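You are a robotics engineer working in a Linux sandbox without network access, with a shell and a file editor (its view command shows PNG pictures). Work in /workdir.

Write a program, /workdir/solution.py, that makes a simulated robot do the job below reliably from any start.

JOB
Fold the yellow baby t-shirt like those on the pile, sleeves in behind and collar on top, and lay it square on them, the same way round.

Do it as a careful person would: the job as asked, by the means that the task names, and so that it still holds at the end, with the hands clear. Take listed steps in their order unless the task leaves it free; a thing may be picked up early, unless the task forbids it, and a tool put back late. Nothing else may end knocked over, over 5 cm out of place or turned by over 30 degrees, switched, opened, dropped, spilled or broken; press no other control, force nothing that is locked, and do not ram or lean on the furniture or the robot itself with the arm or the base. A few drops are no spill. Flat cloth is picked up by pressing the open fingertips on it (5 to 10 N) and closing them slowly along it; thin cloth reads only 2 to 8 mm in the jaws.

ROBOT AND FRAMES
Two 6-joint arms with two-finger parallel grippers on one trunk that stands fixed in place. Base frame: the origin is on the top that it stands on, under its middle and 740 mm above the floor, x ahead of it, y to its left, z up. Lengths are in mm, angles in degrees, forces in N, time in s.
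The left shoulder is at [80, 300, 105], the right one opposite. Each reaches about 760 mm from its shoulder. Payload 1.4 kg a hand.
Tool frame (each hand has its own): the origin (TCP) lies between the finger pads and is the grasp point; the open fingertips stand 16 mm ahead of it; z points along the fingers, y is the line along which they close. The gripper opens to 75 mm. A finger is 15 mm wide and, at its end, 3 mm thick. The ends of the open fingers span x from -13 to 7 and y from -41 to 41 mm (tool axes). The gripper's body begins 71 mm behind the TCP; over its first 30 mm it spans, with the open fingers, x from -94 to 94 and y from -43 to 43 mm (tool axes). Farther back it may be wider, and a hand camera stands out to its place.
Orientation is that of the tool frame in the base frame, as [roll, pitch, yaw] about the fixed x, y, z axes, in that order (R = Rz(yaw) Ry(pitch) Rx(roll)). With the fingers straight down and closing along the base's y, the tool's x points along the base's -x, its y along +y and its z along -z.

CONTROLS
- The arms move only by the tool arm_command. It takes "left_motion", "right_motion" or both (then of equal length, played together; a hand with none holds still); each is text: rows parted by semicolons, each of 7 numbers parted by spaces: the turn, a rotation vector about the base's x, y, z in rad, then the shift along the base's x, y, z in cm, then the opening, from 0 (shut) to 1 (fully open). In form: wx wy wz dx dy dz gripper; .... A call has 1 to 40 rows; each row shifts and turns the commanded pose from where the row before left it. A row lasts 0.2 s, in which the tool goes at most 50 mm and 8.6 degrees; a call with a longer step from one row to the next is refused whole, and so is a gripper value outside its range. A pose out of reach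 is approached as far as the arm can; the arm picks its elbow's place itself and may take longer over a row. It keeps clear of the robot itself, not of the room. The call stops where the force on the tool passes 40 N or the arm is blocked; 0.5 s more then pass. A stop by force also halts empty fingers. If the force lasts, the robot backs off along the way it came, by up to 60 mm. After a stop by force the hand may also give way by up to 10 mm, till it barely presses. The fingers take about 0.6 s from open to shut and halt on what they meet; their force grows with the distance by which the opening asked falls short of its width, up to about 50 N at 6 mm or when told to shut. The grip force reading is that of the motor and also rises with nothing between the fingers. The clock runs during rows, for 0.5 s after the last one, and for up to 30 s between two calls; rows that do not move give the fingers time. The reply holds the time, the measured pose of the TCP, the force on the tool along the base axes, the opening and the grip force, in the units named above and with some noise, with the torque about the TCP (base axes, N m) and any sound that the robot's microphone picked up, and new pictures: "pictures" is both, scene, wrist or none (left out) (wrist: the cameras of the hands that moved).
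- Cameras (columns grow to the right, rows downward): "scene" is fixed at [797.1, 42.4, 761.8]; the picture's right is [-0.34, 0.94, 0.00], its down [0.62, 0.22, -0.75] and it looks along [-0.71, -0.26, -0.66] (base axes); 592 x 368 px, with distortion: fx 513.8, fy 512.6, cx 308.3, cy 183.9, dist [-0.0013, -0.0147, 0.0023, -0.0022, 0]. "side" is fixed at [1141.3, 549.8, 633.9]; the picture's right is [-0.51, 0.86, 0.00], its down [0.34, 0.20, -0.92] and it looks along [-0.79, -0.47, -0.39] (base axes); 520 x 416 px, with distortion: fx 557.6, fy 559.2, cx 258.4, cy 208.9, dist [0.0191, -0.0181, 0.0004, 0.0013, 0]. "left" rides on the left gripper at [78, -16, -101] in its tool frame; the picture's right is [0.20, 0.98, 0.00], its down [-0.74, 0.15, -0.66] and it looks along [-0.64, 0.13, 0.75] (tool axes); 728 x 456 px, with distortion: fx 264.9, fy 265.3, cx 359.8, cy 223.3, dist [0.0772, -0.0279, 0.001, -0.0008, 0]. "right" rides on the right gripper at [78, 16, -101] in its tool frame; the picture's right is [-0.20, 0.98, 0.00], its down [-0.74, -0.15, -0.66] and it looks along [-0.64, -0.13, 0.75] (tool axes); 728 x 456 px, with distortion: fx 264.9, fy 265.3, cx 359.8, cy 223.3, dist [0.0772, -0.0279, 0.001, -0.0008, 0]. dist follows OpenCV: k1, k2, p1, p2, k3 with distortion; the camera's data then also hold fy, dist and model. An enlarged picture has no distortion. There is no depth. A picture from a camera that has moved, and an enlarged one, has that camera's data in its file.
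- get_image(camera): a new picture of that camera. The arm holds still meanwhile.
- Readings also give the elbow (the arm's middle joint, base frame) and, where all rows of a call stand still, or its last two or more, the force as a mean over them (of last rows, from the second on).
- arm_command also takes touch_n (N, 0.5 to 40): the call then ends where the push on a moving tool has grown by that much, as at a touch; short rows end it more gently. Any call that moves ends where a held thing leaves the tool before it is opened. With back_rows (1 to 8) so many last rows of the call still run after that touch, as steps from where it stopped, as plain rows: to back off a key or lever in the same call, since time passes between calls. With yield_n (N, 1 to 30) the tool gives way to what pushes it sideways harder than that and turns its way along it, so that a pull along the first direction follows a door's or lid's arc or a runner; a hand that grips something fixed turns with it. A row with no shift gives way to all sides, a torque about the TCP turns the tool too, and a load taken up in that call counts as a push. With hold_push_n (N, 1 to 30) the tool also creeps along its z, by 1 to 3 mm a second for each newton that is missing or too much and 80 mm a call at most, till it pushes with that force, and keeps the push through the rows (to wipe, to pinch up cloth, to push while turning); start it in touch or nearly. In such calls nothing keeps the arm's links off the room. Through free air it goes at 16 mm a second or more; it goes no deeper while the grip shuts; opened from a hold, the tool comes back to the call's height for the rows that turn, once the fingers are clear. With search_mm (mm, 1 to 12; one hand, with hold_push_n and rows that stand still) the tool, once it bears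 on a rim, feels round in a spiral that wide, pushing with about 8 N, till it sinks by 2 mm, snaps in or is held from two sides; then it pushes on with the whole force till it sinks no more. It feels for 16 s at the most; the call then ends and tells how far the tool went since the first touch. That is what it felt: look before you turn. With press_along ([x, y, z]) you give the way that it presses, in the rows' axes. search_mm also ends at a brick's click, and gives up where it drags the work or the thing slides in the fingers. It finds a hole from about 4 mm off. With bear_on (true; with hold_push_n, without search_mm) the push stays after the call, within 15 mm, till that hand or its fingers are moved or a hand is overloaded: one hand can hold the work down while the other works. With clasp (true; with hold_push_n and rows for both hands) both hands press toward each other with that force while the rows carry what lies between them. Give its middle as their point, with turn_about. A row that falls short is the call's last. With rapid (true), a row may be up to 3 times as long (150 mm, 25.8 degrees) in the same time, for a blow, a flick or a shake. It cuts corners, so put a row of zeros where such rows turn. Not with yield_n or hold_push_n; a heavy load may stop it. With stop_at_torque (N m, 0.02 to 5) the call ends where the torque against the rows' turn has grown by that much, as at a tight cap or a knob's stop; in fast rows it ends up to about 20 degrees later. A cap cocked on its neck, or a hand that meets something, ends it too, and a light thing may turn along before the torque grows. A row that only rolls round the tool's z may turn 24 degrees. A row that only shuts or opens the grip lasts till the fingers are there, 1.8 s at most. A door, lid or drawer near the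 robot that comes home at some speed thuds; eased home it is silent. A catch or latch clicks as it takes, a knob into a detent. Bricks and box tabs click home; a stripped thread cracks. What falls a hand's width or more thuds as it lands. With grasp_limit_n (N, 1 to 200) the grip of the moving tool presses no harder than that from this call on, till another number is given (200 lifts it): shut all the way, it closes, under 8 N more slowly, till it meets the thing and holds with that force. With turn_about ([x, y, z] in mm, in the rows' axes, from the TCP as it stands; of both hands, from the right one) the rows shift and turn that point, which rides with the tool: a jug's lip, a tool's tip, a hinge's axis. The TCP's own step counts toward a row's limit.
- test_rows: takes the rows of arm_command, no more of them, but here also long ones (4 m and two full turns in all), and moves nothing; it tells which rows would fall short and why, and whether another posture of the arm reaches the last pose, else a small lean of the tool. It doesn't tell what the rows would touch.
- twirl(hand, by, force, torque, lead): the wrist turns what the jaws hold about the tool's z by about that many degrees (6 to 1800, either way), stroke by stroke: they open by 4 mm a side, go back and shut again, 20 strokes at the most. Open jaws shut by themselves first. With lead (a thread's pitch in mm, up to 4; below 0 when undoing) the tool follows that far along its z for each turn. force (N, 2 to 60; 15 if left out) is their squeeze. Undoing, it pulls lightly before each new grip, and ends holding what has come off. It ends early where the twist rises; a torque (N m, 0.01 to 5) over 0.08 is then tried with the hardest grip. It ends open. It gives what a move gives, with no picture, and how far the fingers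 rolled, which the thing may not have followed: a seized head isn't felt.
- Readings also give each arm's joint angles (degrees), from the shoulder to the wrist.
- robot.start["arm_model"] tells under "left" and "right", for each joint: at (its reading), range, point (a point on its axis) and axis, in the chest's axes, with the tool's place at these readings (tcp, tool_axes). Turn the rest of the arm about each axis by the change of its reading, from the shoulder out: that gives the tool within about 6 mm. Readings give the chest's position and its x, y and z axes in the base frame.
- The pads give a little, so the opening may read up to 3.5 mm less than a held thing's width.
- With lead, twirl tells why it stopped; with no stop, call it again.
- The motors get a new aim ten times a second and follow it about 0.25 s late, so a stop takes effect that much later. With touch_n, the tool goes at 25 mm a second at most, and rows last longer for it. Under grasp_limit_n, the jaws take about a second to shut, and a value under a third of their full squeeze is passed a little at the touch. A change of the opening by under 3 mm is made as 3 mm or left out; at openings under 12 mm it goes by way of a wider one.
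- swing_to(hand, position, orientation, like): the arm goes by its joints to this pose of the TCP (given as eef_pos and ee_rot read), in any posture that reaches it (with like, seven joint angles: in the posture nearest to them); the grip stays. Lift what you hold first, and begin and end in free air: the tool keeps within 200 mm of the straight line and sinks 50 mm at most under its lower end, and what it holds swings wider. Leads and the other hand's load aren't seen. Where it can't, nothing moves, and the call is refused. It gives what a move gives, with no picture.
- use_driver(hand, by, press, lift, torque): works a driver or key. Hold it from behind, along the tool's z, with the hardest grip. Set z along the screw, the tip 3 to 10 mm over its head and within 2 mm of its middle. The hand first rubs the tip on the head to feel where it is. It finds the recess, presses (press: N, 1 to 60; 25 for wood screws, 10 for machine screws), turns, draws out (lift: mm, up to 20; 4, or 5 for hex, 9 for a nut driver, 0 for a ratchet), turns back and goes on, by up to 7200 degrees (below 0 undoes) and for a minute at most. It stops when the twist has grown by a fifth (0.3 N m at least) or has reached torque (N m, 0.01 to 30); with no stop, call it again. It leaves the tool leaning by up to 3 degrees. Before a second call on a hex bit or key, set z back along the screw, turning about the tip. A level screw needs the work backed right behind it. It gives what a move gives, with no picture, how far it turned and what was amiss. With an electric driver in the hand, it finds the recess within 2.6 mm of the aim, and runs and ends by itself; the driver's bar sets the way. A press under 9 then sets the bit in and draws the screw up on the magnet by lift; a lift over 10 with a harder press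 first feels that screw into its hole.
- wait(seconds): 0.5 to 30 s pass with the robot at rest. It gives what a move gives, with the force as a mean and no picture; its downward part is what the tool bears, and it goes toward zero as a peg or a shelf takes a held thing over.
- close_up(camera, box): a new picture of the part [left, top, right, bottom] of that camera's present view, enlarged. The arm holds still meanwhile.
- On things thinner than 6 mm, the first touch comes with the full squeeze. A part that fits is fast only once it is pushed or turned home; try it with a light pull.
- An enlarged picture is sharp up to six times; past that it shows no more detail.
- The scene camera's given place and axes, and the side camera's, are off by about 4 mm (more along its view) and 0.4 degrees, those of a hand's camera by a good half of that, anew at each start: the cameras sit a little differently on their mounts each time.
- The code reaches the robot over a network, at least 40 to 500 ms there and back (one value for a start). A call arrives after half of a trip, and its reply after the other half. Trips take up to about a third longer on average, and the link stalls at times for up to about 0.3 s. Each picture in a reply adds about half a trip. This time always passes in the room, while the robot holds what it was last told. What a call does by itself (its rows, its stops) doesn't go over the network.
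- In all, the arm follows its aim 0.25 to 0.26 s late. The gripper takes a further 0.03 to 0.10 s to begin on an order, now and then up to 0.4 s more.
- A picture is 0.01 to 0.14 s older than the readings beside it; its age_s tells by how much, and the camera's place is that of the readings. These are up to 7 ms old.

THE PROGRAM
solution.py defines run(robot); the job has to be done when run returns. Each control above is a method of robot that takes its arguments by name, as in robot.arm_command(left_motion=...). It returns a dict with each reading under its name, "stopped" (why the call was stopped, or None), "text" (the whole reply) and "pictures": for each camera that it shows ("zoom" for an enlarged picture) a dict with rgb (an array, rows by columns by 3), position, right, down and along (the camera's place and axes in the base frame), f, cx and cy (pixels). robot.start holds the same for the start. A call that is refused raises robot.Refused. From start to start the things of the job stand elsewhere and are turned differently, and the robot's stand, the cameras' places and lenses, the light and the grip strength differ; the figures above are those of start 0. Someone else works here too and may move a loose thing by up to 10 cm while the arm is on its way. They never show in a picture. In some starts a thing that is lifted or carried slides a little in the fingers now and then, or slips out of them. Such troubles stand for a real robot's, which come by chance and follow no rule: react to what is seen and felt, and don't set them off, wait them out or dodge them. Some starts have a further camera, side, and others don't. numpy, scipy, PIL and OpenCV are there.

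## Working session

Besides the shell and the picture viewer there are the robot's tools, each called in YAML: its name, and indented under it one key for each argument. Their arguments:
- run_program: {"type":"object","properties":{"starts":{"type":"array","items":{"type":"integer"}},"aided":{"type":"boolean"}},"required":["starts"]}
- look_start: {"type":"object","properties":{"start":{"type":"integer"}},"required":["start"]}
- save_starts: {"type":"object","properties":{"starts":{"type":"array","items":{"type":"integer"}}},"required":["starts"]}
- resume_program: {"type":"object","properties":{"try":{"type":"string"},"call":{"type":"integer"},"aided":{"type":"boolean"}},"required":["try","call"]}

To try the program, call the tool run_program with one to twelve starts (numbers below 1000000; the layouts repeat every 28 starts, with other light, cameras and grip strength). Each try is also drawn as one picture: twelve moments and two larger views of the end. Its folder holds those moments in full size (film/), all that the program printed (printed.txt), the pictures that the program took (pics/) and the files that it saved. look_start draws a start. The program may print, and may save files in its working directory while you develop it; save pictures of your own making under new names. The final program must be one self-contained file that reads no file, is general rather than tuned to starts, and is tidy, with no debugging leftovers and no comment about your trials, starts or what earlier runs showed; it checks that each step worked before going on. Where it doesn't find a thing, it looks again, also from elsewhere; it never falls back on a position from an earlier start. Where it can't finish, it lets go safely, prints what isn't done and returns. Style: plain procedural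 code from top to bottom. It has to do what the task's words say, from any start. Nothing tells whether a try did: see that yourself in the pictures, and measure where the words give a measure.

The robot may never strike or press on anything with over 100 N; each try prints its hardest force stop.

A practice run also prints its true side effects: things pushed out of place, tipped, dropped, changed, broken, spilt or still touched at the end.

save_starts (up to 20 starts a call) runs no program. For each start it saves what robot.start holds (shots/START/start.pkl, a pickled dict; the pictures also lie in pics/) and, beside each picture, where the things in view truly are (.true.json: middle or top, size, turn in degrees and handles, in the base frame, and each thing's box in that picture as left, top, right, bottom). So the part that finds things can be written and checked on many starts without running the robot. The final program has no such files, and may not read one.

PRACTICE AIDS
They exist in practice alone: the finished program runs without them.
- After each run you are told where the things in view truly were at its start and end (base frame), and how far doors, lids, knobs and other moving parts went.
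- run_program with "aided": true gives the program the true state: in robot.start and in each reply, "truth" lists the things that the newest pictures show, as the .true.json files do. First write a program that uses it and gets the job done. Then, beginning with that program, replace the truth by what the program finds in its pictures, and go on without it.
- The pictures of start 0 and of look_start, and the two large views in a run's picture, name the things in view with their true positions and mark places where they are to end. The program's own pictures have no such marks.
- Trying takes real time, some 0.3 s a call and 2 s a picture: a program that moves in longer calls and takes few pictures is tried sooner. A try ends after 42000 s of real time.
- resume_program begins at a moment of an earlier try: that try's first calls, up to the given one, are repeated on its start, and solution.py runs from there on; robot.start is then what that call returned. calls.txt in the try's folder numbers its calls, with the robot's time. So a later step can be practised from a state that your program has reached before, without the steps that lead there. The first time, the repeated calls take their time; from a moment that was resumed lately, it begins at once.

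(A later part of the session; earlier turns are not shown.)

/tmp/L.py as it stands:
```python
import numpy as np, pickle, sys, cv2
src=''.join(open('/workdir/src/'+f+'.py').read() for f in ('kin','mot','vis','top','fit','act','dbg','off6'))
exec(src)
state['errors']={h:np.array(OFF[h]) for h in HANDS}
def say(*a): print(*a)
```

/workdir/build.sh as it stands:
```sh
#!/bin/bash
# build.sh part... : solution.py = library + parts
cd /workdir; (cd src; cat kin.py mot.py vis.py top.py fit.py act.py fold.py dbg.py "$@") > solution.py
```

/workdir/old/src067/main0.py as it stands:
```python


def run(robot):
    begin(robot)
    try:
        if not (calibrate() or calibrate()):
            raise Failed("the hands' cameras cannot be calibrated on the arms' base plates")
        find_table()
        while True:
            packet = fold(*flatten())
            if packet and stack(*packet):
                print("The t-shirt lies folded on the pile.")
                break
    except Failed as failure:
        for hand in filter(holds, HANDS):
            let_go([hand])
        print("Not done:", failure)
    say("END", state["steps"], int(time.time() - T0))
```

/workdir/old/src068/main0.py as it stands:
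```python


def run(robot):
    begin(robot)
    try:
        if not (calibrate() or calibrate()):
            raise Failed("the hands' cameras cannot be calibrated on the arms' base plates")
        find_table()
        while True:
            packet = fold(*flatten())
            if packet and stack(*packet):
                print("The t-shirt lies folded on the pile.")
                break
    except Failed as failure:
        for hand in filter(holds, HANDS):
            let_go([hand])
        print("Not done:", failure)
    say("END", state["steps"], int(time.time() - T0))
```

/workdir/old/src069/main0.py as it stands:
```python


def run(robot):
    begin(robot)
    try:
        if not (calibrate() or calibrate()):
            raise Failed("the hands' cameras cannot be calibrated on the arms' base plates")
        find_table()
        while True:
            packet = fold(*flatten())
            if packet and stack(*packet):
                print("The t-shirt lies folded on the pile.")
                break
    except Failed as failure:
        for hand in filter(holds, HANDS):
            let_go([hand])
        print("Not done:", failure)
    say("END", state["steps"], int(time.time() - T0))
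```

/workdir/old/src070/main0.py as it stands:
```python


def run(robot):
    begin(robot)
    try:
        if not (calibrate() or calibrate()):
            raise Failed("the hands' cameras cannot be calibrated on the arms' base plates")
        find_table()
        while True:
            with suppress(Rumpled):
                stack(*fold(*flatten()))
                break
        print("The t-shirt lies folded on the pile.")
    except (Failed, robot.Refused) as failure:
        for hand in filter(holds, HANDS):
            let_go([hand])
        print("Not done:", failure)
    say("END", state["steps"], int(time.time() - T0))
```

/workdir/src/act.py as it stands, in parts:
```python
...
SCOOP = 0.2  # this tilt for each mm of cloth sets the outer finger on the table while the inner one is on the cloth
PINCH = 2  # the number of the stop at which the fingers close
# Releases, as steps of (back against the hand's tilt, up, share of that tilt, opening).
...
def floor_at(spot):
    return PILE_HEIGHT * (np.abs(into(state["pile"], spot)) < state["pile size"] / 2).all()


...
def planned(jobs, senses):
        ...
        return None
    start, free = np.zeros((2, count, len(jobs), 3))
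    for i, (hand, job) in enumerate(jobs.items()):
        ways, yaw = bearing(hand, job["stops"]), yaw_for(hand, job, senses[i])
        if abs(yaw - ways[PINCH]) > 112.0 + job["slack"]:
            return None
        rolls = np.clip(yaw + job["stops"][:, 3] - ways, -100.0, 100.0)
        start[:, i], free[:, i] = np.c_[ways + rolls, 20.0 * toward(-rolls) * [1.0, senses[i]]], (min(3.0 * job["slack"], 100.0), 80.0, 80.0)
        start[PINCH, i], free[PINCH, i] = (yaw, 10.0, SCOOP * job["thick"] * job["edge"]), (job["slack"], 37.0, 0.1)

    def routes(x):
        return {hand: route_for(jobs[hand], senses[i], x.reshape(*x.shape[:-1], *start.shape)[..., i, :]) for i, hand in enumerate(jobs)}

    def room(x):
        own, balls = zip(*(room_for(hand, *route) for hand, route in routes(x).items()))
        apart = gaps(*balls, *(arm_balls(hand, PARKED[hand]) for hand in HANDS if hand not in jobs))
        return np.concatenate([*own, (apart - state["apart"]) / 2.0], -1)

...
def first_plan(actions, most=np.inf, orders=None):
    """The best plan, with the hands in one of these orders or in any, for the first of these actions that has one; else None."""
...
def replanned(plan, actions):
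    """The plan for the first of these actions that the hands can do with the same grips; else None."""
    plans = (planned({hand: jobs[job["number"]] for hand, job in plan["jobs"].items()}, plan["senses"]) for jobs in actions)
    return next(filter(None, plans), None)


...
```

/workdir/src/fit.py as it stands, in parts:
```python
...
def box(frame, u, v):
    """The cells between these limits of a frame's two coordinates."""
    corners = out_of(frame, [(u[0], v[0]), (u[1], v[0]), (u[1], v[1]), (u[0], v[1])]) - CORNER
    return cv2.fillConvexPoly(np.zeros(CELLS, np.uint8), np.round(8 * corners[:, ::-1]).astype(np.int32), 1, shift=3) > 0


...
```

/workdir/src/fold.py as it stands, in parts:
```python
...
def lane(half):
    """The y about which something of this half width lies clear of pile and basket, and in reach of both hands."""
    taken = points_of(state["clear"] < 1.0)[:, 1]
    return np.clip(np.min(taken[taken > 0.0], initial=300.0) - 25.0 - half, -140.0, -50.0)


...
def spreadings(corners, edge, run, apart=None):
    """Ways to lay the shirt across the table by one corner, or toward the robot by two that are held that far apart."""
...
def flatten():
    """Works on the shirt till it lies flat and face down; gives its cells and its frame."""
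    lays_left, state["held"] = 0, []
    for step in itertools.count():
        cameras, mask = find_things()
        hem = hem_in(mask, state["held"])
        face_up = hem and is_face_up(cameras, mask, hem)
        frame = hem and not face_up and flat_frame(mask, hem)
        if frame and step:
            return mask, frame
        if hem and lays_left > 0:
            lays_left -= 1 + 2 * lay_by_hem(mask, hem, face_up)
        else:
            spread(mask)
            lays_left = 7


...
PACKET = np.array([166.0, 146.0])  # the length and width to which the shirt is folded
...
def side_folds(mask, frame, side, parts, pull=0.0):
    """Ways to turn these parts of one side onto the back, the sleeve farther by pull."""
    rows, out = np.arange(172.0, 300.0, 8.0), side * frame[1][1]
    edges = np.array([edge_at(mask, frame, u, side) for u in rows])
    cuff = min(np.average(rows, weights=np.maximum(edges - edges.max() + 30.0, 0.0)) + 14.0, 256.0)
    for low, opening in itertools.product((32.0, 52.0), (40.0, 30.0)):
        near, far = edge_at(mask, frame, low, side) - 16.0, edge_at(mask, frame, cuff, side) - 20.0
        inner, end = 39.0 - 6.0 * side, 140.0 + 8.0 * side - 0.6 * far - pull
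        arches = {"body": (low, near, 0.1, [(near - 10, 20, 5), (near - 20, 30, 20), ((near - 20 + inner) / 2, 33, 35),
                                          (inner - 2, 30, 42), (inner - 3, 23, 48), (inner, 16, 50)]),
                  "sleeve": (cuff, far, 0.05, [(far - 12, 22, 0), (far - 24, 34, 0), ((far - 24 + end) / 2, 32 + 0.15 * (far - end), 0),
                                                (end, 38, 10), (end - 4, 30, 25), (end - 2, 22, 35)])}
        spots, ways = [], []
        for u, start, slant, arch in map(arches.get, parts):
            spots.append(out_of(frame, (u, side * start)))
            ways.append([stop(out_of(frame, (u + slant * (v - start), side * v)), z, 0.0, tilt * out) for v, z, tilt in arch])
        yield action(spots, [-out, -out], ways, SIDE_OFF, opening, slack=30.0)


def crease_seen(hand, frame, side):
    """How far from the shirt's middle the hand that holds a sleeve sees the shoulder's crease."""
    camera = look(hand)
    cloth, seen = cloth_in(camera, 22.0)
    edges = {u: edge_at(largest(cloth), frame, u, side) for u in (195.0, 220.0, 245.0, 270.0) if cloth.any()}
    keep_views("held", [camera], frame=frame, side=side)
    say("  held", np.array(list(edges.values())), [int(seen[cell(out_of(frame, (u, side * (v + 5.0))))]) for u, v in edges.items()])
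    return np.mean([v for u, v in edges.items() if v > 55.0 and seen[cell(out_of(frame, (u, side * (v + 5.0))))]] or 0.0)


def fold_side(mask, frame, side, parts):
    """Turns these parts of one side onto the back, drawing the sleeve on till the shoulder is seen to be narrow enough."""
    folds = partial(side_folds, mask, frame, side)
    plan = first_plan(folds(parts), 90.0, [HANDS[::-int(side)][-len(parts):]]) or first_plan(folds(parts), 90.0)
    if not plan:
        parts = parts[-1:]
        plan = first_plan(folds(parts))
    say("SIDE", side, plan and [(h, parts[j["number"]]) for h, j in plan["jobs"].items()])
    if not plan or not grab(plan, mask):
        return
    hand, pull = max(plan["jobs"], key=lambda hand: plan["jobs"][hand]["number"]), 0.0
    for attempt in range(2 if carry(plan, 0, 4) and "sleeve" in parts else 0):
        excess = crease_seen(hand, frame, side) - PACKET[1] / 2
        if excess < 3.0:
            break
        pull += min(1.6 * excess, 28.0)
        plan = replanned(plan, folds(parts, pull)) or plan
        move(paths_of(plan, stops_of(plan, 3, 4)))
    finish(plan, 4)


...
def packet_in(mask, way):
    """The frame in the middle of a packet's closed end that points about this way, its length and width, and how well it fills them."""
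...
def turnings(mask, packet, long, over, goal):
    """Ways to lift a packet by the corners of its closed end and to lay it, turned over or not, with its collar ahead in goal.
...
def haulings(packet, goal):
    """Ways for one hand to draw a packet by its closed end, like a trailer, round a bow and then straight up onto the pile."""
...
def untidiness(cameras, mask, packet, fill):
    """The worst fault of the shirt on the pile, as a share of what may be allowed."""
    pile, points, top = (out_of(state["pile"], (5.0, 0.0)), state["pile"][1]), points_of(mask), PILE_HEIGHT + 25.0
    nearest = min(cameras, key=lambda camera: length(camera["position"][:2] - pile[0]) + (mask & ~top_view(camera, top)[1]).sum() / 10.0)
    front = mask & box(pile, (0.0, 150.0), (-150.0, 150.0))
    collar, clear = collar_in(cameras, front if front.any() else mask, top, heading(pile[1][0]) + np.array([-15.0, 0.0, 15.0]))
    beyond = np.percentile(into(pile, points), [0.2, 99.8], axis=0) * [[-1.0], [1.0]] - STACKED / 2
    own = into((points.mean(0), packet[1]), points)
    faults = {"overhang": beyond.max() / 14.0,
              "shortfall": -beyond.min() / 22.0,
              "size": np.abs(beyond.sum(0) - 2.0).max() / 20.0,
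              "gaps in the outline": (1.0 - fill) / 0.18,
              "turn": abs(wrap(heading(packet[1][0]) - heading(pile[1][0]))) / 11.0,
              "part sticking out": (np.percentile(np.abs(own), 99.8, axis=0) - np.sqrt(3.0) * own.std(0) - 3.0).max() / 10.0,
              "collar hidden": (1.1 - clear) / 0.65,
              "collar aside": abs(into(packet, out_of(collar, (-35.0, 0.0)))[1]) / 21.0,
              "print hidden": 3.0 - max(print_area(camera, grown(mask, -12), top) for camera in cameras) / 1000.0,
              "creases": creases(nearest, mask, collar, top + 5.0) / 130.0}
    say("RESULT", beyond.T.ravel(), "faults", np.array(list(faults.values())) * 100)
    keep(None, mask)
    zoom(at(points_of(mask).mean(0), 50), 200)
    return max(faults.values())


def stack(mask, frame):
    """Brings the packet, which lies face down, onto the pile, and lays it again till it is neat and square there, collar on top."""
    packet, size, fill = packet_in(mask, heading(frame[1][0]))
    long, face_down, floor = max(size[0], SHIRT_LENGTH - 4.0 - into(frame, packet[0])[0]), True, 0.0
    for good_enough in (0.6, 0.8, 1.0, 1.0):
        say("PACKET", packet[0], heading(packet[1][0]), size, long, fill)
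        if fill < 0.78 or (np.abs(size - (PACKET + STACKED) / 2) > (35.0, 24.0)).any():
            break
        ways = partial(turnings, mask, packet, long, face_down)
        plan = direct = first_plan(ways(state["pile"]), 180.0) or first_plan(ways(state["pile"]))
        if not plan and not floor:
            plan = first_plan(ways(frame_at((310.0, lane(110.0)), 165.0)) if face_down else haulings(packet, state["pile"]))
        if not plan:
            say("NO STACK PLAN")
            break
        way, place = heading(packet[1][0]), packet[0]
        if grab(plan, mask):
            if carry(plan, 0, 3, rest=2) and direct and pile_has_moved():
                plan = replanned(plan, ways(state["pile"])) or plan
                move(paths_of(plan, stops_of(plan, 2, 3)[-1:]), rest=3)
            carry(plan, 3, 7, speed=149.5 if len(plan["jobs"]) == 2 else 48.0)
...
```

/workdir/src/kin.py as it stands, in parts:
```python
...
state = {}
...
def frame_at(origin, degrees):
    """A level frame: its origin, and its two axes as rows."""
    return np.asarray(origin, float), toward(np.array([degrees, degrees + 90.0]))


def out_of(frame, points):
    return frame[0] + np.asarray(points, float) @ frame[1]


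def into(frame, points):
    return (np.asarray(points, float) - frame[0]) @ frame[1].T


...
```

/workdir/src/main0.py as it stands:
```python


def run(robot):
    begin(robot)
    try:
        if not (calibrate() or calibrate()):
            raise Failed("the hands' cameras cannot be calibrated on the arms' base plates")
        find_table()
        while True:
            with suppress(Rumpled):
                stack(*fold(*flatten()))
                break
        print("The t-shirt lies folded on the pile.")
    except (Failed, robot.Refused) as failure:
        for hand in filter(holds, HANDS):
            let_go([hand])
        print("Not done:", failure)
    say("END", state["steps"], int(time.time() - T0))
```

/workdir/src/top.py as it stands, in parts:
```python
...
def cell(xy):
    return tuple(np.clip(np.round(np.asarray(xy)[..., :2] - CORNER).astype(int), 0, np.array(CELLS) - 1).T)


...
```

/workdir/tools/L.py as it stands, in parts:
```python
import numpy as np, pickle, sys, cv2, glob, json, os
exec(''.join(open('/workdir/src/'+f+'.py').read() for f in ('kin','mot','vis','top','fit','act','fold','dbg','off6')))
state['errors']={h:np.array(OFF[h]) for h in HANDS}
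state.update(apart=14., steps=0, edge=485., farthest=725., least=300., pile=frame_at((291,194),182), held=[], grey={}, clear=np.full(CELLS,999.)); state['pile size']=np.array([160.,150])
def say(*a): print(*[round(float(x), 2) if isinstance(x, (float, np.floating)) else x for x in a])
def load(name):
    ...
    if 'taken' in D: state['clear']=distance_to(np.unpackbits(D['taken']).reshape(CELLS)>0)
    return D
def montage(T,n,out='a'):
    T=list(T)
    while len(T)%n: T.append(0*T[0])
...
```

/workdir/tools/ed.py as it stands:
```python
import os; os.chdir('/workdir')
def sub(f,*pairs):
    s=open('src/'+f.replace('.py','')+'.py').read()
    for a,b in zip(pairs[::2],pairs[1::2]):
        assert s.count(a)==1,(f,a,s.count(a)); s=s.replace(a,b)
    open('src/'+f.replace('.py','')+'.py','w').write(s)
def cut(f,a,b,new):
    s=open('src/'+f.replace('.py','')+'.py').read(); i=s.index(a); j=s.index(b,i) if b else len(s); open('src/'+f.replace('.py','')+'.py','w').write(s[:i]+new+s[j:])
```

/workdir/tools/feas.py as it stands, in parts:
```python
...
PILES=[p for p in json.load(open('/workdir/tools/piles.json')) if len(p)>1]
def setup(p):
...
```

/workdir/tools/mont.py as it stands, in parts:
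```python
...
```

View /workdir/view/a.png

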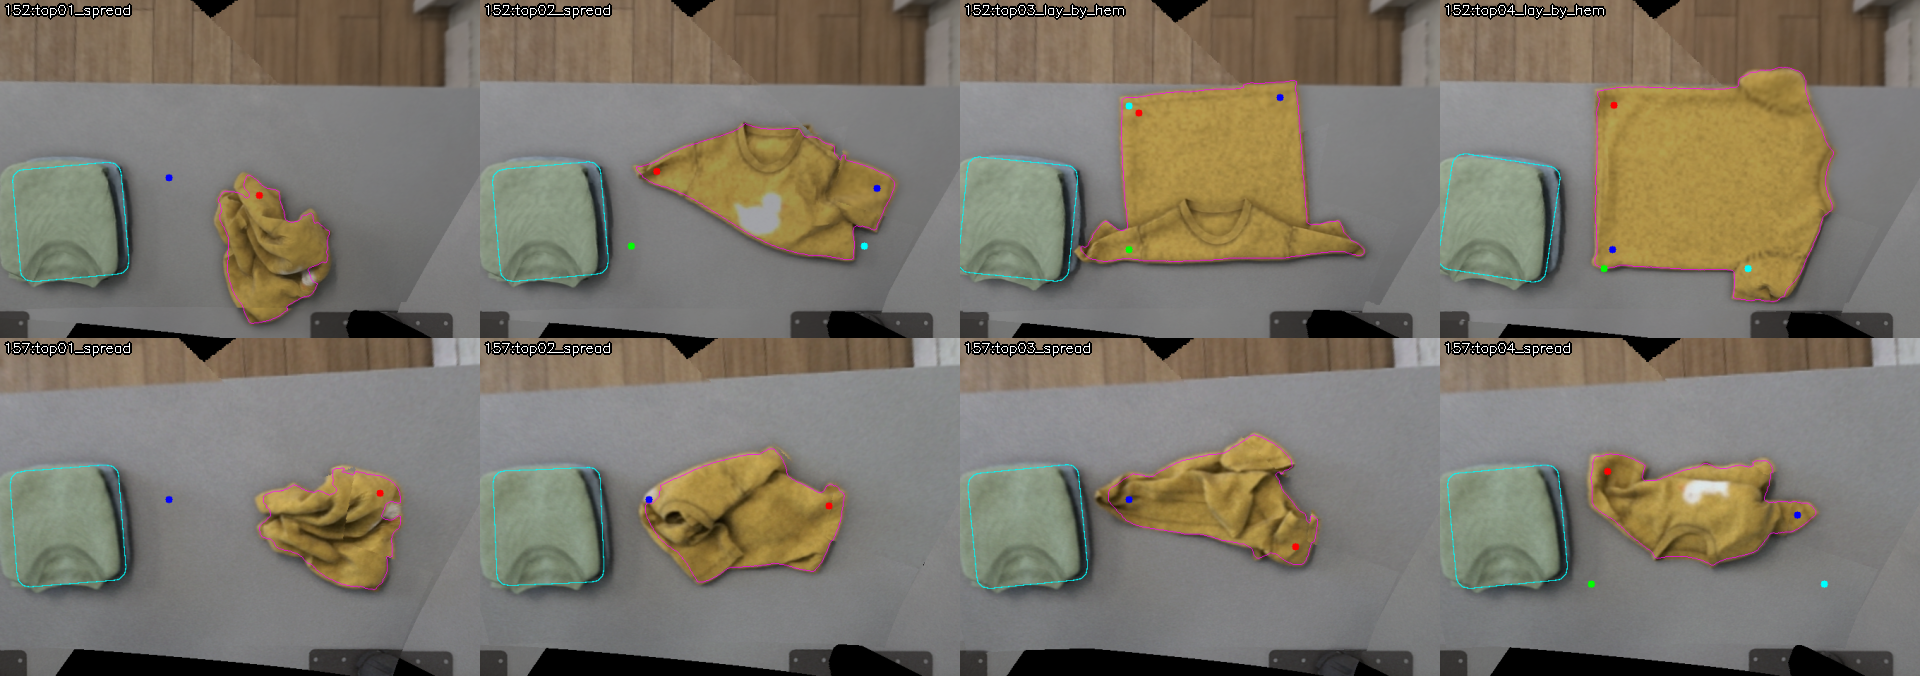

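```bash
cd /workdir; for s in 070_start152 068_start96 070_start157; do grep -m1 -B2 -A13 SPREAD runs/$s/log.txt | cut -c1-180; echo; done; ls runs/070_start152/film runs/070_start152/pics | head -60 | tr '\n' ' '; python3 tools/mont.py view/a.png 4 480 runs/070_start152/top0[1-4]*.png runs/070_start157/top0[1-4]*.png
```

```text
  t48.4 real96 n17 l [338  15 433] lag[1 0 4] F[-1  0 -1] w0.0/39 | r [ 360 -162  384] lag[1 1 2] F[-1 -1 -2] w0.0/40  
  pile [224. 139.] -174.95 [156. 150.]
SPREAD [(array([ 287., -120.]), 74)] 0 True 430.0
KEPT top01_spread t 48.4 area 20723 cost 20 [[[225, -142, 1], [212, -106, 1], [134, -131, 1], [290, -119, 24]], [213, -224, 8], 88]
  t53.5 real106 n16 l [310 392 282] lag[ 2  4 -1] F[ 1 -1  2] w44.2/0 | r [ 283 -123  102] lag[ 1 -2 -4] F[0 0 1] w44.4/0  
  gone [0 3] 210 210
  t54.7 real111 n2 r [ 279 -128   49] lag[ 5  3 -2] F[-1  1  1] w44.4/0  
  t55.7 real129 n2 r [ 284 -124    8] lag[ 4  2 -3] F[0 0 2] w44.4/0  
  t58.1 real182 n9 r [ 272 -126    1] lag[-4  0 -5] F[ 2  1 11] w2.0/58 PUSH 
  t65.8 real276 n35 r [292   0  19] lag[-5  0 -3] F[-1 -3 -1] w2.0/58  
  t67.5 real289 n5 r [289  11  90] lag[-2 -3  0] F[1 0 0] w56.2/0  
  held True
  t70.5 real294 n12 l [295 306 375] lag[-2 -2 -2] F[ 0 -1  0] w0.0/41 | r [ 208 -569  328] lag[-1  0  0] F[-1  1 -2] w0.0/44  
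  t74.7 real303 n17 l [340  16 433] lag[-1 -1  4] F[ 2 -1  3] w0.0/42 | r [ 360 -162  385] lag[1 1 1] F[ 0 -1 -1] w0.0/45  
  pile [225. 140.] -175.01 [156. 150.]
SPREAD [(array([ 281., -347.]), 100), (array([297.,  15.]), 60)] 362 True 430.0

  t55.5 real85 n17 l [337  18 431] lag[ 1 -2  4] F[-2  1 -2] w0.0/44 | r [ 361 -161  386] lag[0 0 1] F[ 1 -1  3] w0.0/41  
  pile [228. 143.] -178.48 [161. 154.]
SPREAD [(array([ 288., -120.]), 68)] 0 True 430.0
KEPT top01_spread t 55.5 area 20620 cost 20 [[[225, -142, 1], [212, -106, 1], [134, -131, 1], [290, -119, 24]], [213, -224, 8], 88]
  t61.2 real94 n17 l [312 394 280] lag[0 3 0] F[1 0 3] w44.4/0 | r [ 284 -123  100] lag[ 2 -1 -3] F[-2  0  1] w44.4/0  
  gone [0 0] 197 197
  t63.1 real98 n2 r [ 281 -126   50] lag[ 4  1 -4] F[-1  0  1] w44.4/0  
  t64.5 real113 n2 r [ 285 -125    9] lag[ 3  1 -4] F[0 0 2] w44.4/0  
  t67.3 real153 n9 r [ 275 -127    0] lag[-7 -1 -5] F[ 3  1 10] w3.5/9 PUSH 
  t75.3 real246 n35 r [294   4  18] lag[-5 -4 -2] F[ 0 -3 -1] w2.8/6  
  t77.3 real259 n5 r [291  12  87] lag[-3 -4  4] F[ 0  1 -2] w56.0/0  
  held True
  t80.7 real265 n12 l [294 306 373] lag[-1 -2 -1] F[ 1 -2 -2] w0.0/43 | r [ 209 -567  329] lag[-2 -2 -1] F[1 0 3] w0.0/42  
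  t85.6 real272 n17 l [337  17 435] lag[ 2 -2  0] F[ 0 -1  1] w0.0/42 | r [ 363 -163  384] lag[-1  2  2] F[ 2 -2  3] w0.0/43  
  pile [225. 139.] -175.94 [156. 148.]
SPREAD [(array([ 272., -358.]), 98), (array([285.,  29.]), 67)] 387 True 430.0

  t47.7 real88 n17 l [358  11 429] lag[ 1 -2  2] F[-1  0  1] w0.0/36 | r [ 361 -164  385] lag[2 1 0] F[ 0 -1  2] w0.0/41  
  pile [273. 143.] -175.57 [160. 150.]
SPREAD [(array([ 325., -325.]), 82)] 0 True 430.0
KEPT top01_spread t 47.7 area 22663 cost 15 [[[294, -202, 1], [259, -188, 1], [228, -264, 1], [319, -137, 24]], [350, -264, 8], 88]
  t51.4 real96 n10 l [329 386 273] lag[2 4 3] F[1 1 2] w44.2/0 | r [ 319 -317  100] lag[ 2 -4 -2] F[ 0 -1  0] w44.4/0  
  gone [24 24] 665 1009
  t52.6 real99 n2 r [ 314 -320   49] lag[ 7 -1 -2] F[0 0 1] w44.4/0  
  t53.6 real115 n2 r [ 323 -321    7] lag[ 4 -1 -2] F[0 0 2] w44.4/0  
  t56.1 real151 n9 r [ 328 -322   -5] lag[-3 19 -5] F[ 1 -8 10] w0.0/35 PUSH 
MISSED right
  t57.2 real162 n3 r [ 335 -324   27] lag[-7  2 -2] F[ 0  1 -2] w44.0/0  
  t58.0 real165 n1 r [ 326 -322   49] lag[-5  5 -2] F[ 0  1 -1] w44.0/0  
  t59.0 real171 n2 r [ 312 -314    9] lag[ 4  1 -4] F[0 0 2] w44.0/0  
  t61.4 real208 n9 r [ 315 -298   -1] lag[-1  5 -5] F[ 1 -3 11] w3.0/9 PUSH 
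  t69.1 real292 n34 r [312   0  23] lag[-2  0 -3] F[-1 -3 -1] w2.6/7  
  t70.7 real304 n5 r [315  11  93] lag[-5 -3  1] F[ 1  0 -1] w56.4/0  

runs/070_start152/film: 00_0s.png 01_26s.png 02_66s.png 03_95s.png 04_127s.png 05_167s.png 06_200s.png 07_253s.png 08_307s.png 09_366s.png 10_445s.png 11_532s.png  runs/070_start152/pics: 000_left.json 000_left.png 000_right.json 000_right.png 000_scene.json 000_scene.png 000_side.json 000_side.png 001_left.json 001_left.png 001_right.json 001_right.png 002_left.json 002_left.png 002_right.json 002_right.png 003_left.json 003_left.png 003_right.json 003_right.png 005_left.json 005_left.png 005_right.json 005_right.png 006_left.json 006_left.png 006_right.json 006_right.png 007_left.json 007_left.png 007_right.json 007_right.png 009_left.json 009_left.png 009_right.json 009_right.png 010_left.json 010_left.png 010_right.json 010_right.png 011_left.json 011_left.png 011_right.json 011_right.png 013_left.json 
```

View /workdir/view/a.png

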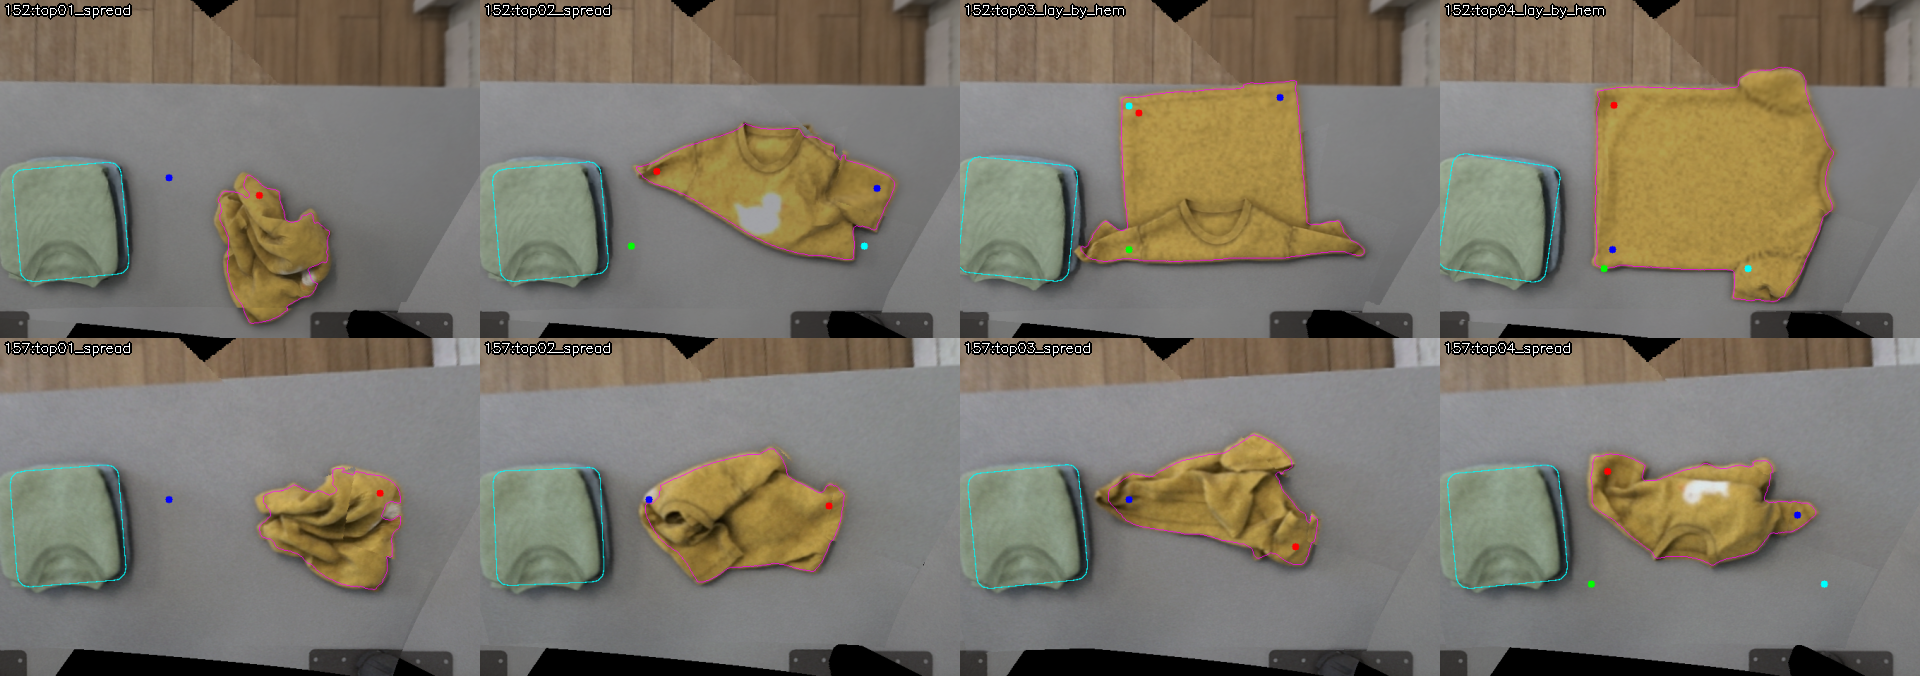

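```bash
cd /workdir; cat tools/feas.py; grep -n "lane(" src/fold.py | cut -c1-170; grep -h span runs/0{68,69,70}_*/log.txt | awk '{print $2}' | sort -n | awk '$1>300' | tr '\n' ' '; for d in runs/0{68,69,70}_*; do grep -A2 '  span [34]' $d/log.txt | grep -v '^--' | awk -v n=${d#*start} '/span/{s=$2;getline; if(s>375) print n,s,$0}' | sed 's/lag[^|]*//g' | cut -c1-90; done
```

```text
exec(open('/workdir/tools/L.py').read())
import time
R=[(0,122),(195,122),(195,162),(250,190),(295,103),(325,43),(315,0)]
SHIRT=np.array(R+[(u,-v) for u,v in R[::-1]],float)
def poly(frame,P): return cv2.fillPoly(np.zeros(CELLS,np.uint8),[np.round(out_of(frame,P)-CORNER)[:,::-1].astype(np.int32)],1)>0
def clipv(P,lo,hi): return np.c_[P[:,0],np.clip(P[:,1],lo,hi)]
PILES=[p for p in json.load(open('/workdir/tools/piles.json')) if len(p)>1]
def setup(p):
    state['pile']=frame_at(p[1:3],p[3]+90); state['pile size']=np.array([166.,152]); state['edge']=p[1]+200 if p[2]>0 else FARTHEST; state['farthest']=FARTHEST+150*(p[2]>0)
    state['clear']=(distance_to(box(state['pile'],(-65,65),(-60,60)))-15).clip(0)
    if p[2]<0: state['clear']=np.minimum(state['clear'],distance_to(box(frame_at((421,227),8),(-105,105),(-120,120))))
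state['errors']={h:np.zeros(15) for h in HANDS}
40:def lane(half):
64:    return frame_at((min(state["edge"] - 135.0, 310.0), lane(0.0) + 50.0), -90.0)
75:        ways = [(wide, gap, 250.0 if wide > 300.0 else 290.0, frame_at((x, lane(gap / 2 + 40.0)), 0.0), line, 520.0 - x)
425:            plan = first_plan(ways(frame_at((310.0, lane(110.0)), 165.0)) if face_down else haulings(packet, state["pile"]))
304 314 317 318 326 336 337 339 351 352 352 354 366 367 370 372 372 374 377 377 379 380 380 383 383 384 384 387 387 389 390 390 391 392 392 393 393 394 395 396 396 396 396 397 397 397 397 398 398 398 398 399 399 400 400 400 400 400 401 401 401 401 401 401 401 402 402 402 402 403 403 403 404 404 404 404 404 404 404 405 406 406 406 407 407 407 407 407 407 407 407 407 408 409 101 401   t162.4 real772 n18 r [ 193 -333   16] | l [189  48  14] 
101 402   t196.0 real947 n17 r [ 193 -337   16] | l [188  51  17] 
101 379   t260.0 real1315 n17 l [187  42  18] | r [ 190 -326   17] 
101 406   t353.8 real1875 n17 r [ 195 -333   19] | l [186  55  14] 
101 400   t386.4 real2034 n17 l [185  51  18] | r [ 191 -334   12] 
105 401   t116.7 real472 n17 r [ 191 -317   19] | l [191  69  16] 
107 377   t243.2 real1086 n16 r [ 195 -307   13] | l [189  53  15] 
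110 401   t87.6 real379 n17 r [ 194 -336   17] | l [192  52  17] 
111 400   t89.0 real356 n17 r [ 192 -273   18] | l [188 106  14] 
88 407   t374.9 real1878 n18 l [188  77  17] | r [ 195 -314   17] 
91 384   t172.0 real843 n16 r [ 192 -328   17] | l [190  46  17] 
91 397   t233.6 real1239 n17 r [ 189 -332   20] | l [191  45  15] 
91 399   t453.3 real2404 n17 r [ 190 -334   17] | l [190  49  21] 
91 393   t484.3 real2593 n17 l [190  46  14] | r [ 191 -329   11] 
94 396   t130.8 real620 n17 r [ 194 -298   18] | l [189  75  19] 
94 402   t193.0 real981 n17 r [ 194 -307   17] | l [187  74  16] 
94 390   t224.8 real1173 n17 l [188  72  17] | r [ 191 -298   17] 
95 403   t105.3 real422 n17 r [ 192 -270   16] | l [189 112  14] 
96 398   t107.8 real432 n17 r [ 191 -333   18] | l [189  47  16] 
96 404   t545.0 real2983 n17 r [ 192 -339   21] | l [191  50  14] 
98 397   t149.3 real670 n15 r [ 193 -276   20] | l [186  95  17] 
98 401   t190.1 real847 n15 r [ 188 -283   15] | l [188  99  18] 
98 403   t220.4 real1009 n15 r [ 191 -283   20] | l [188  98  14] 
98 407   t597.8 real2982 n15 r [ 192 -290   19] | l [186  96  17] 
112 397   t96.7 real464 n18 r [ 194 -331   21] | l [192  47  19] 
112 383   t392.2 real2263 n17 r [ 195 -323   14] | l [188  46  14] 
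112 390   t483.3 real2773 n18 r [ 192 -327   13] | l [189  46  17] 
112 383   t541.7 real3044 n21 r [ 205 -327   16] | l [205  43  18] 
112 406   t604.4 real3369 n19 l [191  54  18] | r [ 190 -336   17] 
112 407   t633.1 real3505 n17 l [192  54  19] | r [ 190 -338   14] 
113 387   t116.6 real582 n17 r [ 190 -331   18] | l [188  44  18] 
113 380   t146.7 real793 n17 l [190  43  17] | r [ 194 -324   15] 
113 407   t474.7 real2837 n17 r [ 195 -337   19] | l [191  55  14] 
114 398   t90.5 real452 n16 r [ 195 -310   18] | l [190  67  14] 
114 405   t425.9 real2688 n16 l [188  74  19] | r [ 190 -313   14] 
115 407   t226.4 real1206 n17 r [ 191 -340   20] | l [188  54  13] 
115 408   t257.2 real1406 n16 l [189  57  14] | r [ 192 -335   16] 
115 407   t286.6 real1602 n14 l [225  56  17] | r [ 226 -331   10] 
117 404   t87.5 real415 n16 r [ 195 -330   14] | l [189  50  15] 
118 399   t125.5 real667 n17 r [ 189 -334   15] | l [188  45  15] 
118 394   t161.3 real905 n16 l [187  49  16] | r [ 193 -325   12] 
119 401   t121.3 real634 n15 r [ 195 -332   20] | l [188  50  19] 
120 400   t90.4 real444 n18 r [ 190 -334   17] | l [190  48  15] 
120 404   t445.0 real2812 n18 r [ 190 -336   20] | l [190  51  18] 
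125 400   t94.0 real443 n17 r [ 194 -336   20] | l [187  47  14] 
130 401   t145.8 real756 n16 r [ 192 -336   20] | l [189  49  19] 
131 407   t116.2 real586 n17 r [ 194 -329   17] | l [188  59  18] 
131 407   t452.3 real2717 n15 r [ 191 -335   19] | l [189  57  18] 
131 404   t497.2 real2865 n18 r [ 194 -332   17] | l [189  59  17] 
137 402   t89.3 real463 n19 r [ 193 -327   13] | l [190  56  17] 
137 396   t441.3 real2700 n17 r [ 196 -320   18] | l [189  54  15] 
137 407   t473.5 real2828 n19 r [ 193 -335   17] | l [190  59  17] 
137 392   t502.3 real2976 n18 l [193  52  16] | r [ 192 -315   14] 
137 403   t592.1 real3376 n17 r [ 195 -324   14] | l [188  57  21] 
137 397   t620.0 real3516 n18 l [188  57  12] | r [ 192 -320   12] 
144 392   t122.2 real673 n17 r [ 193 -299   16] | l [191  74  15] 
149 401   t149.2 real712 n15 r [ 193 -333   19] | l [188  51  19] 
149 409   t423.3 real2172 n17 r [ 195 -341   20] | l [188  56  16] 
149 406   t451.3 real2330 n15 r [ 194 -337   20] | l [187  54  21] 
151 389   t112.6 real644 n16 r [ 189 -250   17] | l [186 110  17] 
151 398   t147.0 real838 n17 l [189 112  21] | r [ 196 -267   18] 
152 384   t94.7 real479 n17 r [ 193 -328   15] | l [188  46  13] 
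152 387   t522.5 real3376 n17 r [ 193 -325   12] | l [189  44  17] 
154 396   t123.7 real650 n16 r [ 193 -285   22] | l [188  89  15] 
155 404   t232.3 real1255 n16 r [ 195 -332   19] | l [190  53  14] 
155 404   t263.0 real1423 n16 l [189  52  18] | r [ 190 -334   16] 
156 398   t109.2 real506 n19 r [ 194 -331   17] | l [187  48  14] 
156 395   t272.0 real1399 n18 r [ 191 -329   12] | l [191  45  17] 
156 377   t372.5 real2031 n18 r [ 195 -316   16] | l [187  49  14] 
156 396   t482.1 real2736 n17 r [ 192 -329   15] | l [188  46  17] 
157 391   t145.7 real818 n18 r [ 191 -332   16] | l [190  48  15] 
157 393   t557.8 real3415 n17 l [188  43  18] | r [ 191 -329   17] 
160 400   t153.3 real708 n17 r [ 190 -336   18] | l [189  50  14] 
163 404   t124.5 real581 n16 r [ 194 -333   20] | l [191  50  12] 
163 380   t157.8 real781 n17 r [ 191 -314   17] | l [188  51  15] 
164 402   t91.1 real445 n16 r [ 194 -277   20] | l [190 108  18] 
```

```bash
cd /workdir; python3 - <<'E'
exec(open('/workdir/tools/ed.py').read())
sub('fold','return np.clip(np.min(taken[taken > 0.0], initial=300.0) - 25.0 - half, -140.0, -50.0)','return min(np.min(taken[taken > 0.0], initial=300.0) - 25.0 - half, -50.0)','lane(gap / 2 + 40.0)','lane(gap / 2 + 22.0)')
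E
cat > /tmp/t.py <<'E'
exec(open('/workdir/tools/L.py').read())
for n in ('070_start152/top02','070_start157/top04','069_start112/top02','068_start96/top02'):
    D=load(n); p=D['plan']; J=sorted(p['jobs'].values(),key=lambda j:j['number']); C=[(j['spot']-26*j['inward'],j['inward'],90) for j in J]
    for span in (365.,392.):
        q=replanned(p,spreadings(C,True,430.,span)); print(n,span,q and (round(q['cost']),[j['end'] for j in q['jobs'].values()]))
E
time python3 /tmp/t.py; python3 tools/mont.py view/a.png 4 480 runs/070_start156/top0[5-7]*.png runs/070_start149/top0[6-9]*.png runs/070_start149/top10*.png runs/070_start157/top0[5-8]*.png
```

```text
070_start152/top02 365.0 (49, [array([ 190., -352.]), array([190.,  13.])])
070_start152/top02 392.0 (22, [array([ 190., -379.]), array([190.,  13.])])
070_start157/top04 365.0 (45, [array([ 190., -351.]), array([190.,  14.])])
070_start157/top04 392.0 (23, [array([ 190., -378.]), array([190.,  14.])])
069_start112/top02 365.0 (73, [array([ 190., -339.]), array([190.,  26.])])
069_start112/top02 392.0 (32, [array([ 190., -366.]), array([190.,  26.])])
068_start96/top02 365.0 (39, [array([ 190., -351.]), array([190.,  14.])])
068_start96/top02 392.0 (28, [array([ 190., -378.]), array([190.,  14.])])
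real	0m5.318s
user	0m9.768s
sys	0m0.100s
```

View /workdir/view/a.png

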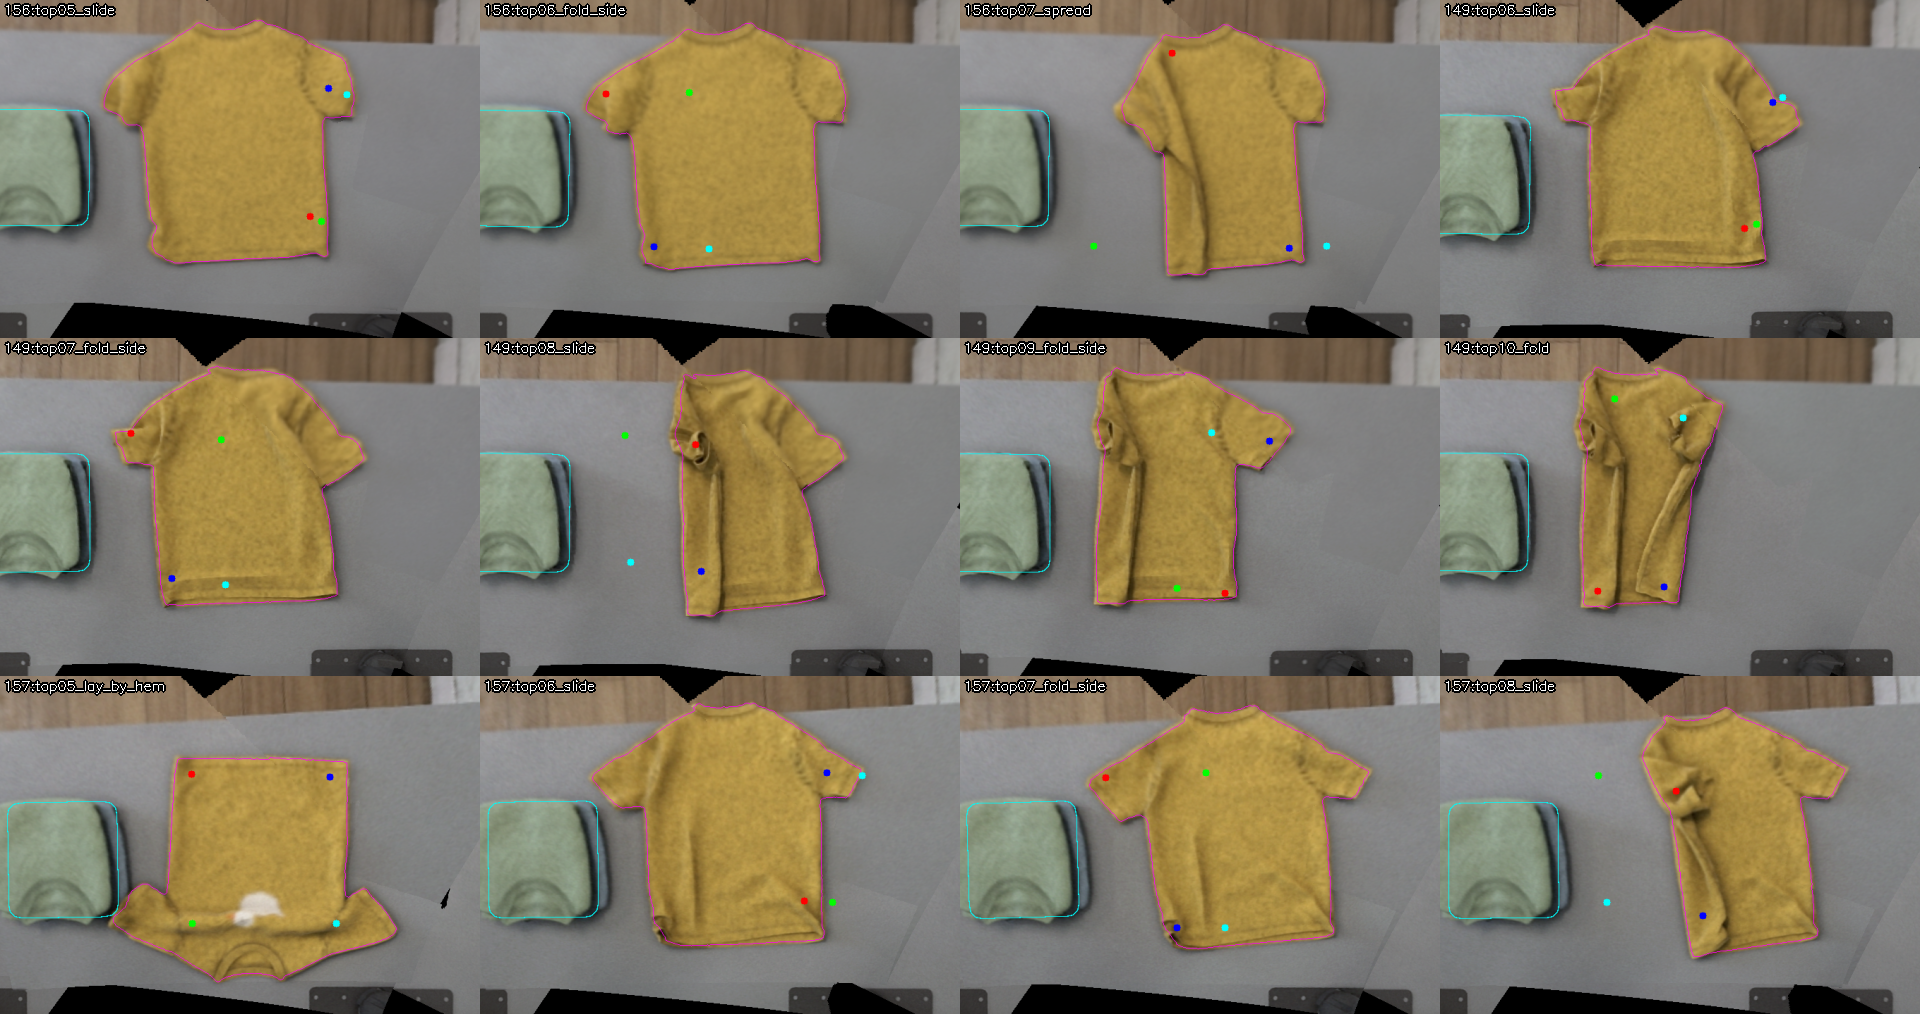

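```bash
cd /workdir; python3 - <<'E'
exec(open('/workdir/tools/ed.py').read())
sub('fold','''    lays_left, state["held"] = 0, []
    for step in itertools.count():
''','''    lays_left, smoothed, state["held"] = 0, False, []
    while True:
''','''        if frame and step:
            return mask, frame
''','''        if frame and smoothed:
            return mask, frame
        smoothed = hem and lays_left > 0 and not face_up
''','140.0 + 8.0 * side - 0.6 * far - pull','np.interp(far, (120.0, 190.0), (70.0 + 10.0 * side, 13.0)) - pull',
'for u in (195.0, 220.0, 245.0, 270.0) if cloth.any()','for u in (210.0, 230.0, 250.0, 270.0) if cloth.any()',
'return np.mean([v for u, v in edges.items() if v > 55.0 and seen[cell(out_of(frame, (u, side * (v + 5.0))))]] or 0.0)',
'return np.mean(sorted(v for u, v in edges.items() if v > 55.0 and seen[cell(out_of(frame, (u, side * (v + 5.0))))])[-2:] or 0.0)',
'excess = crease_seen(hand, frame, side) - PACKET[1] / 2','excess = crease_seen(hand, frame, side) - PACKET[1] / 2 - 3.0',
'for good_enough in (0.6, 0.8, 1.0, 1.0):','for good_enough in (0.0, 0.0, 0.85, 1.0):',
'''        plan = direct = first_plan(ways(state["pile"]), 180.0) or first_plan(ways(state["pile"]))
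        if not plan and not floor:
            plan = first_plan(ways(frame_at((310.0, lane(110.0)), 165.0)) if face_down else haulings(packet, state["pile"]))
''','''        goal = frame_at((min(state["edge"] - 145.0, 310.0), lane(110.0)), 168.0) if face_down else state["pile"]
        plan = first_plan(ways(goal), 180.0) or first_plan(ways(goal))
        direct = plan and not face_down
        if not (plan or floor or face_down):
            plan = first_plan(haulings(packet, goal))
''','(1.1 - clear) / 0.65','(1.1 - clear) / 0.55')
sub('act','''        start[PINCH, i], free[PINCH, i] = (yaw, 10.0, SCOOP * job["thick"] * job["edge"]), (job["slack"], 37.0, 0.1)
''','''        tilt = SKIM if floor_at(job["spot"]) else SCOOP * job["thick"]
        start[PINCH, i], free[PINCH, i] = (yaw, 10.0, tilt * job["edge"]), (job["slack"], 37.0, 0.1)
''','PINCH = 2 ','SKIM = -2.0  # this tilt keeps the outer finger from catching the pile\'s top shirt\nPINCH = 2 ')
E
cat > tools/tf3.py <<'E'
# table flip, then lay onto the pile
exec(open('/workdir/tools/feas.py').read())
import multiprocessing as mp
def hov(plan,goal):
    if not plan: return None
    j=plan['jobs']['left']; return round(into(goal,j['stops'][j['marks'][7],:2])[0]),round(plan['cost'])
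def job(p):
    setup(p); out=[p[0],p[1:3]]
    m=box(frame_at((310,-35),-3),(0,165),(-73,73)); pk=packet_in(m,0)[0]
    for h in map(float,sys.argv[1:]):
        g=frame_at((min(state['edge']-145,310.),lane(110.)),h)
        out.append(hov(first_plan(turnings(m,pk,165.,True,g),180.),g))
        m2=box(g,(-84,84),(-76,76)); w=partial(turnings,m2,packet_in(m2,h)[0],162.,False,state['pile'])
        out.append(hov(first_plan(w(),180.) or first_plan(w()),state['pile']))
    return out
for o in mp.Pool(2).map(job,[p for p in PILES if p[0] in (2,4,5,10,11,12,16,17,24,25,27)]): print(*o)
E
time python3 tools/tf3.py 168 180
```

```text
2 [259, 213] (85, 51) (55, 143) (85, 43) (55, 120)
4 [232, 225] (85, 49) (55, 148) (85, 39) (55, 148)
5 [239, 199] (85, 44) (55, 111) (85, 41) (55, 110)
10 [223, 217] (85, 42) (55, 161) (85, 37) (55, 152)
11 [244, 263] (85, 53) (55, 148) (85, 40) (55, 151)
12 [224, 141] (85, 42) (55, 72) (85, 38) (55, 76)
16 [300, 190] (85, 53) (55, 105) (85, 44) (55, 104)
17 [270, 141] (85, 49) (55, 81) (85, 46) (55, 75)
24 [276, 258] (85, 60) (55, 127) (85, 42) (55, 125)
25 [237, 199] (85, 47) (55, 111) (85, 39) (55, 115)
27 [252, 256] (85, 58) (55, 133) (85, 39) (55, 134)
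real	1m8.218s
user	2m14.244s
sys	0m0.200s
```

```bash
cd /workdir; ./build.sh main0.py; python3 -c "import solution"; cp -r src old/src071
```

```text
(no output)
```

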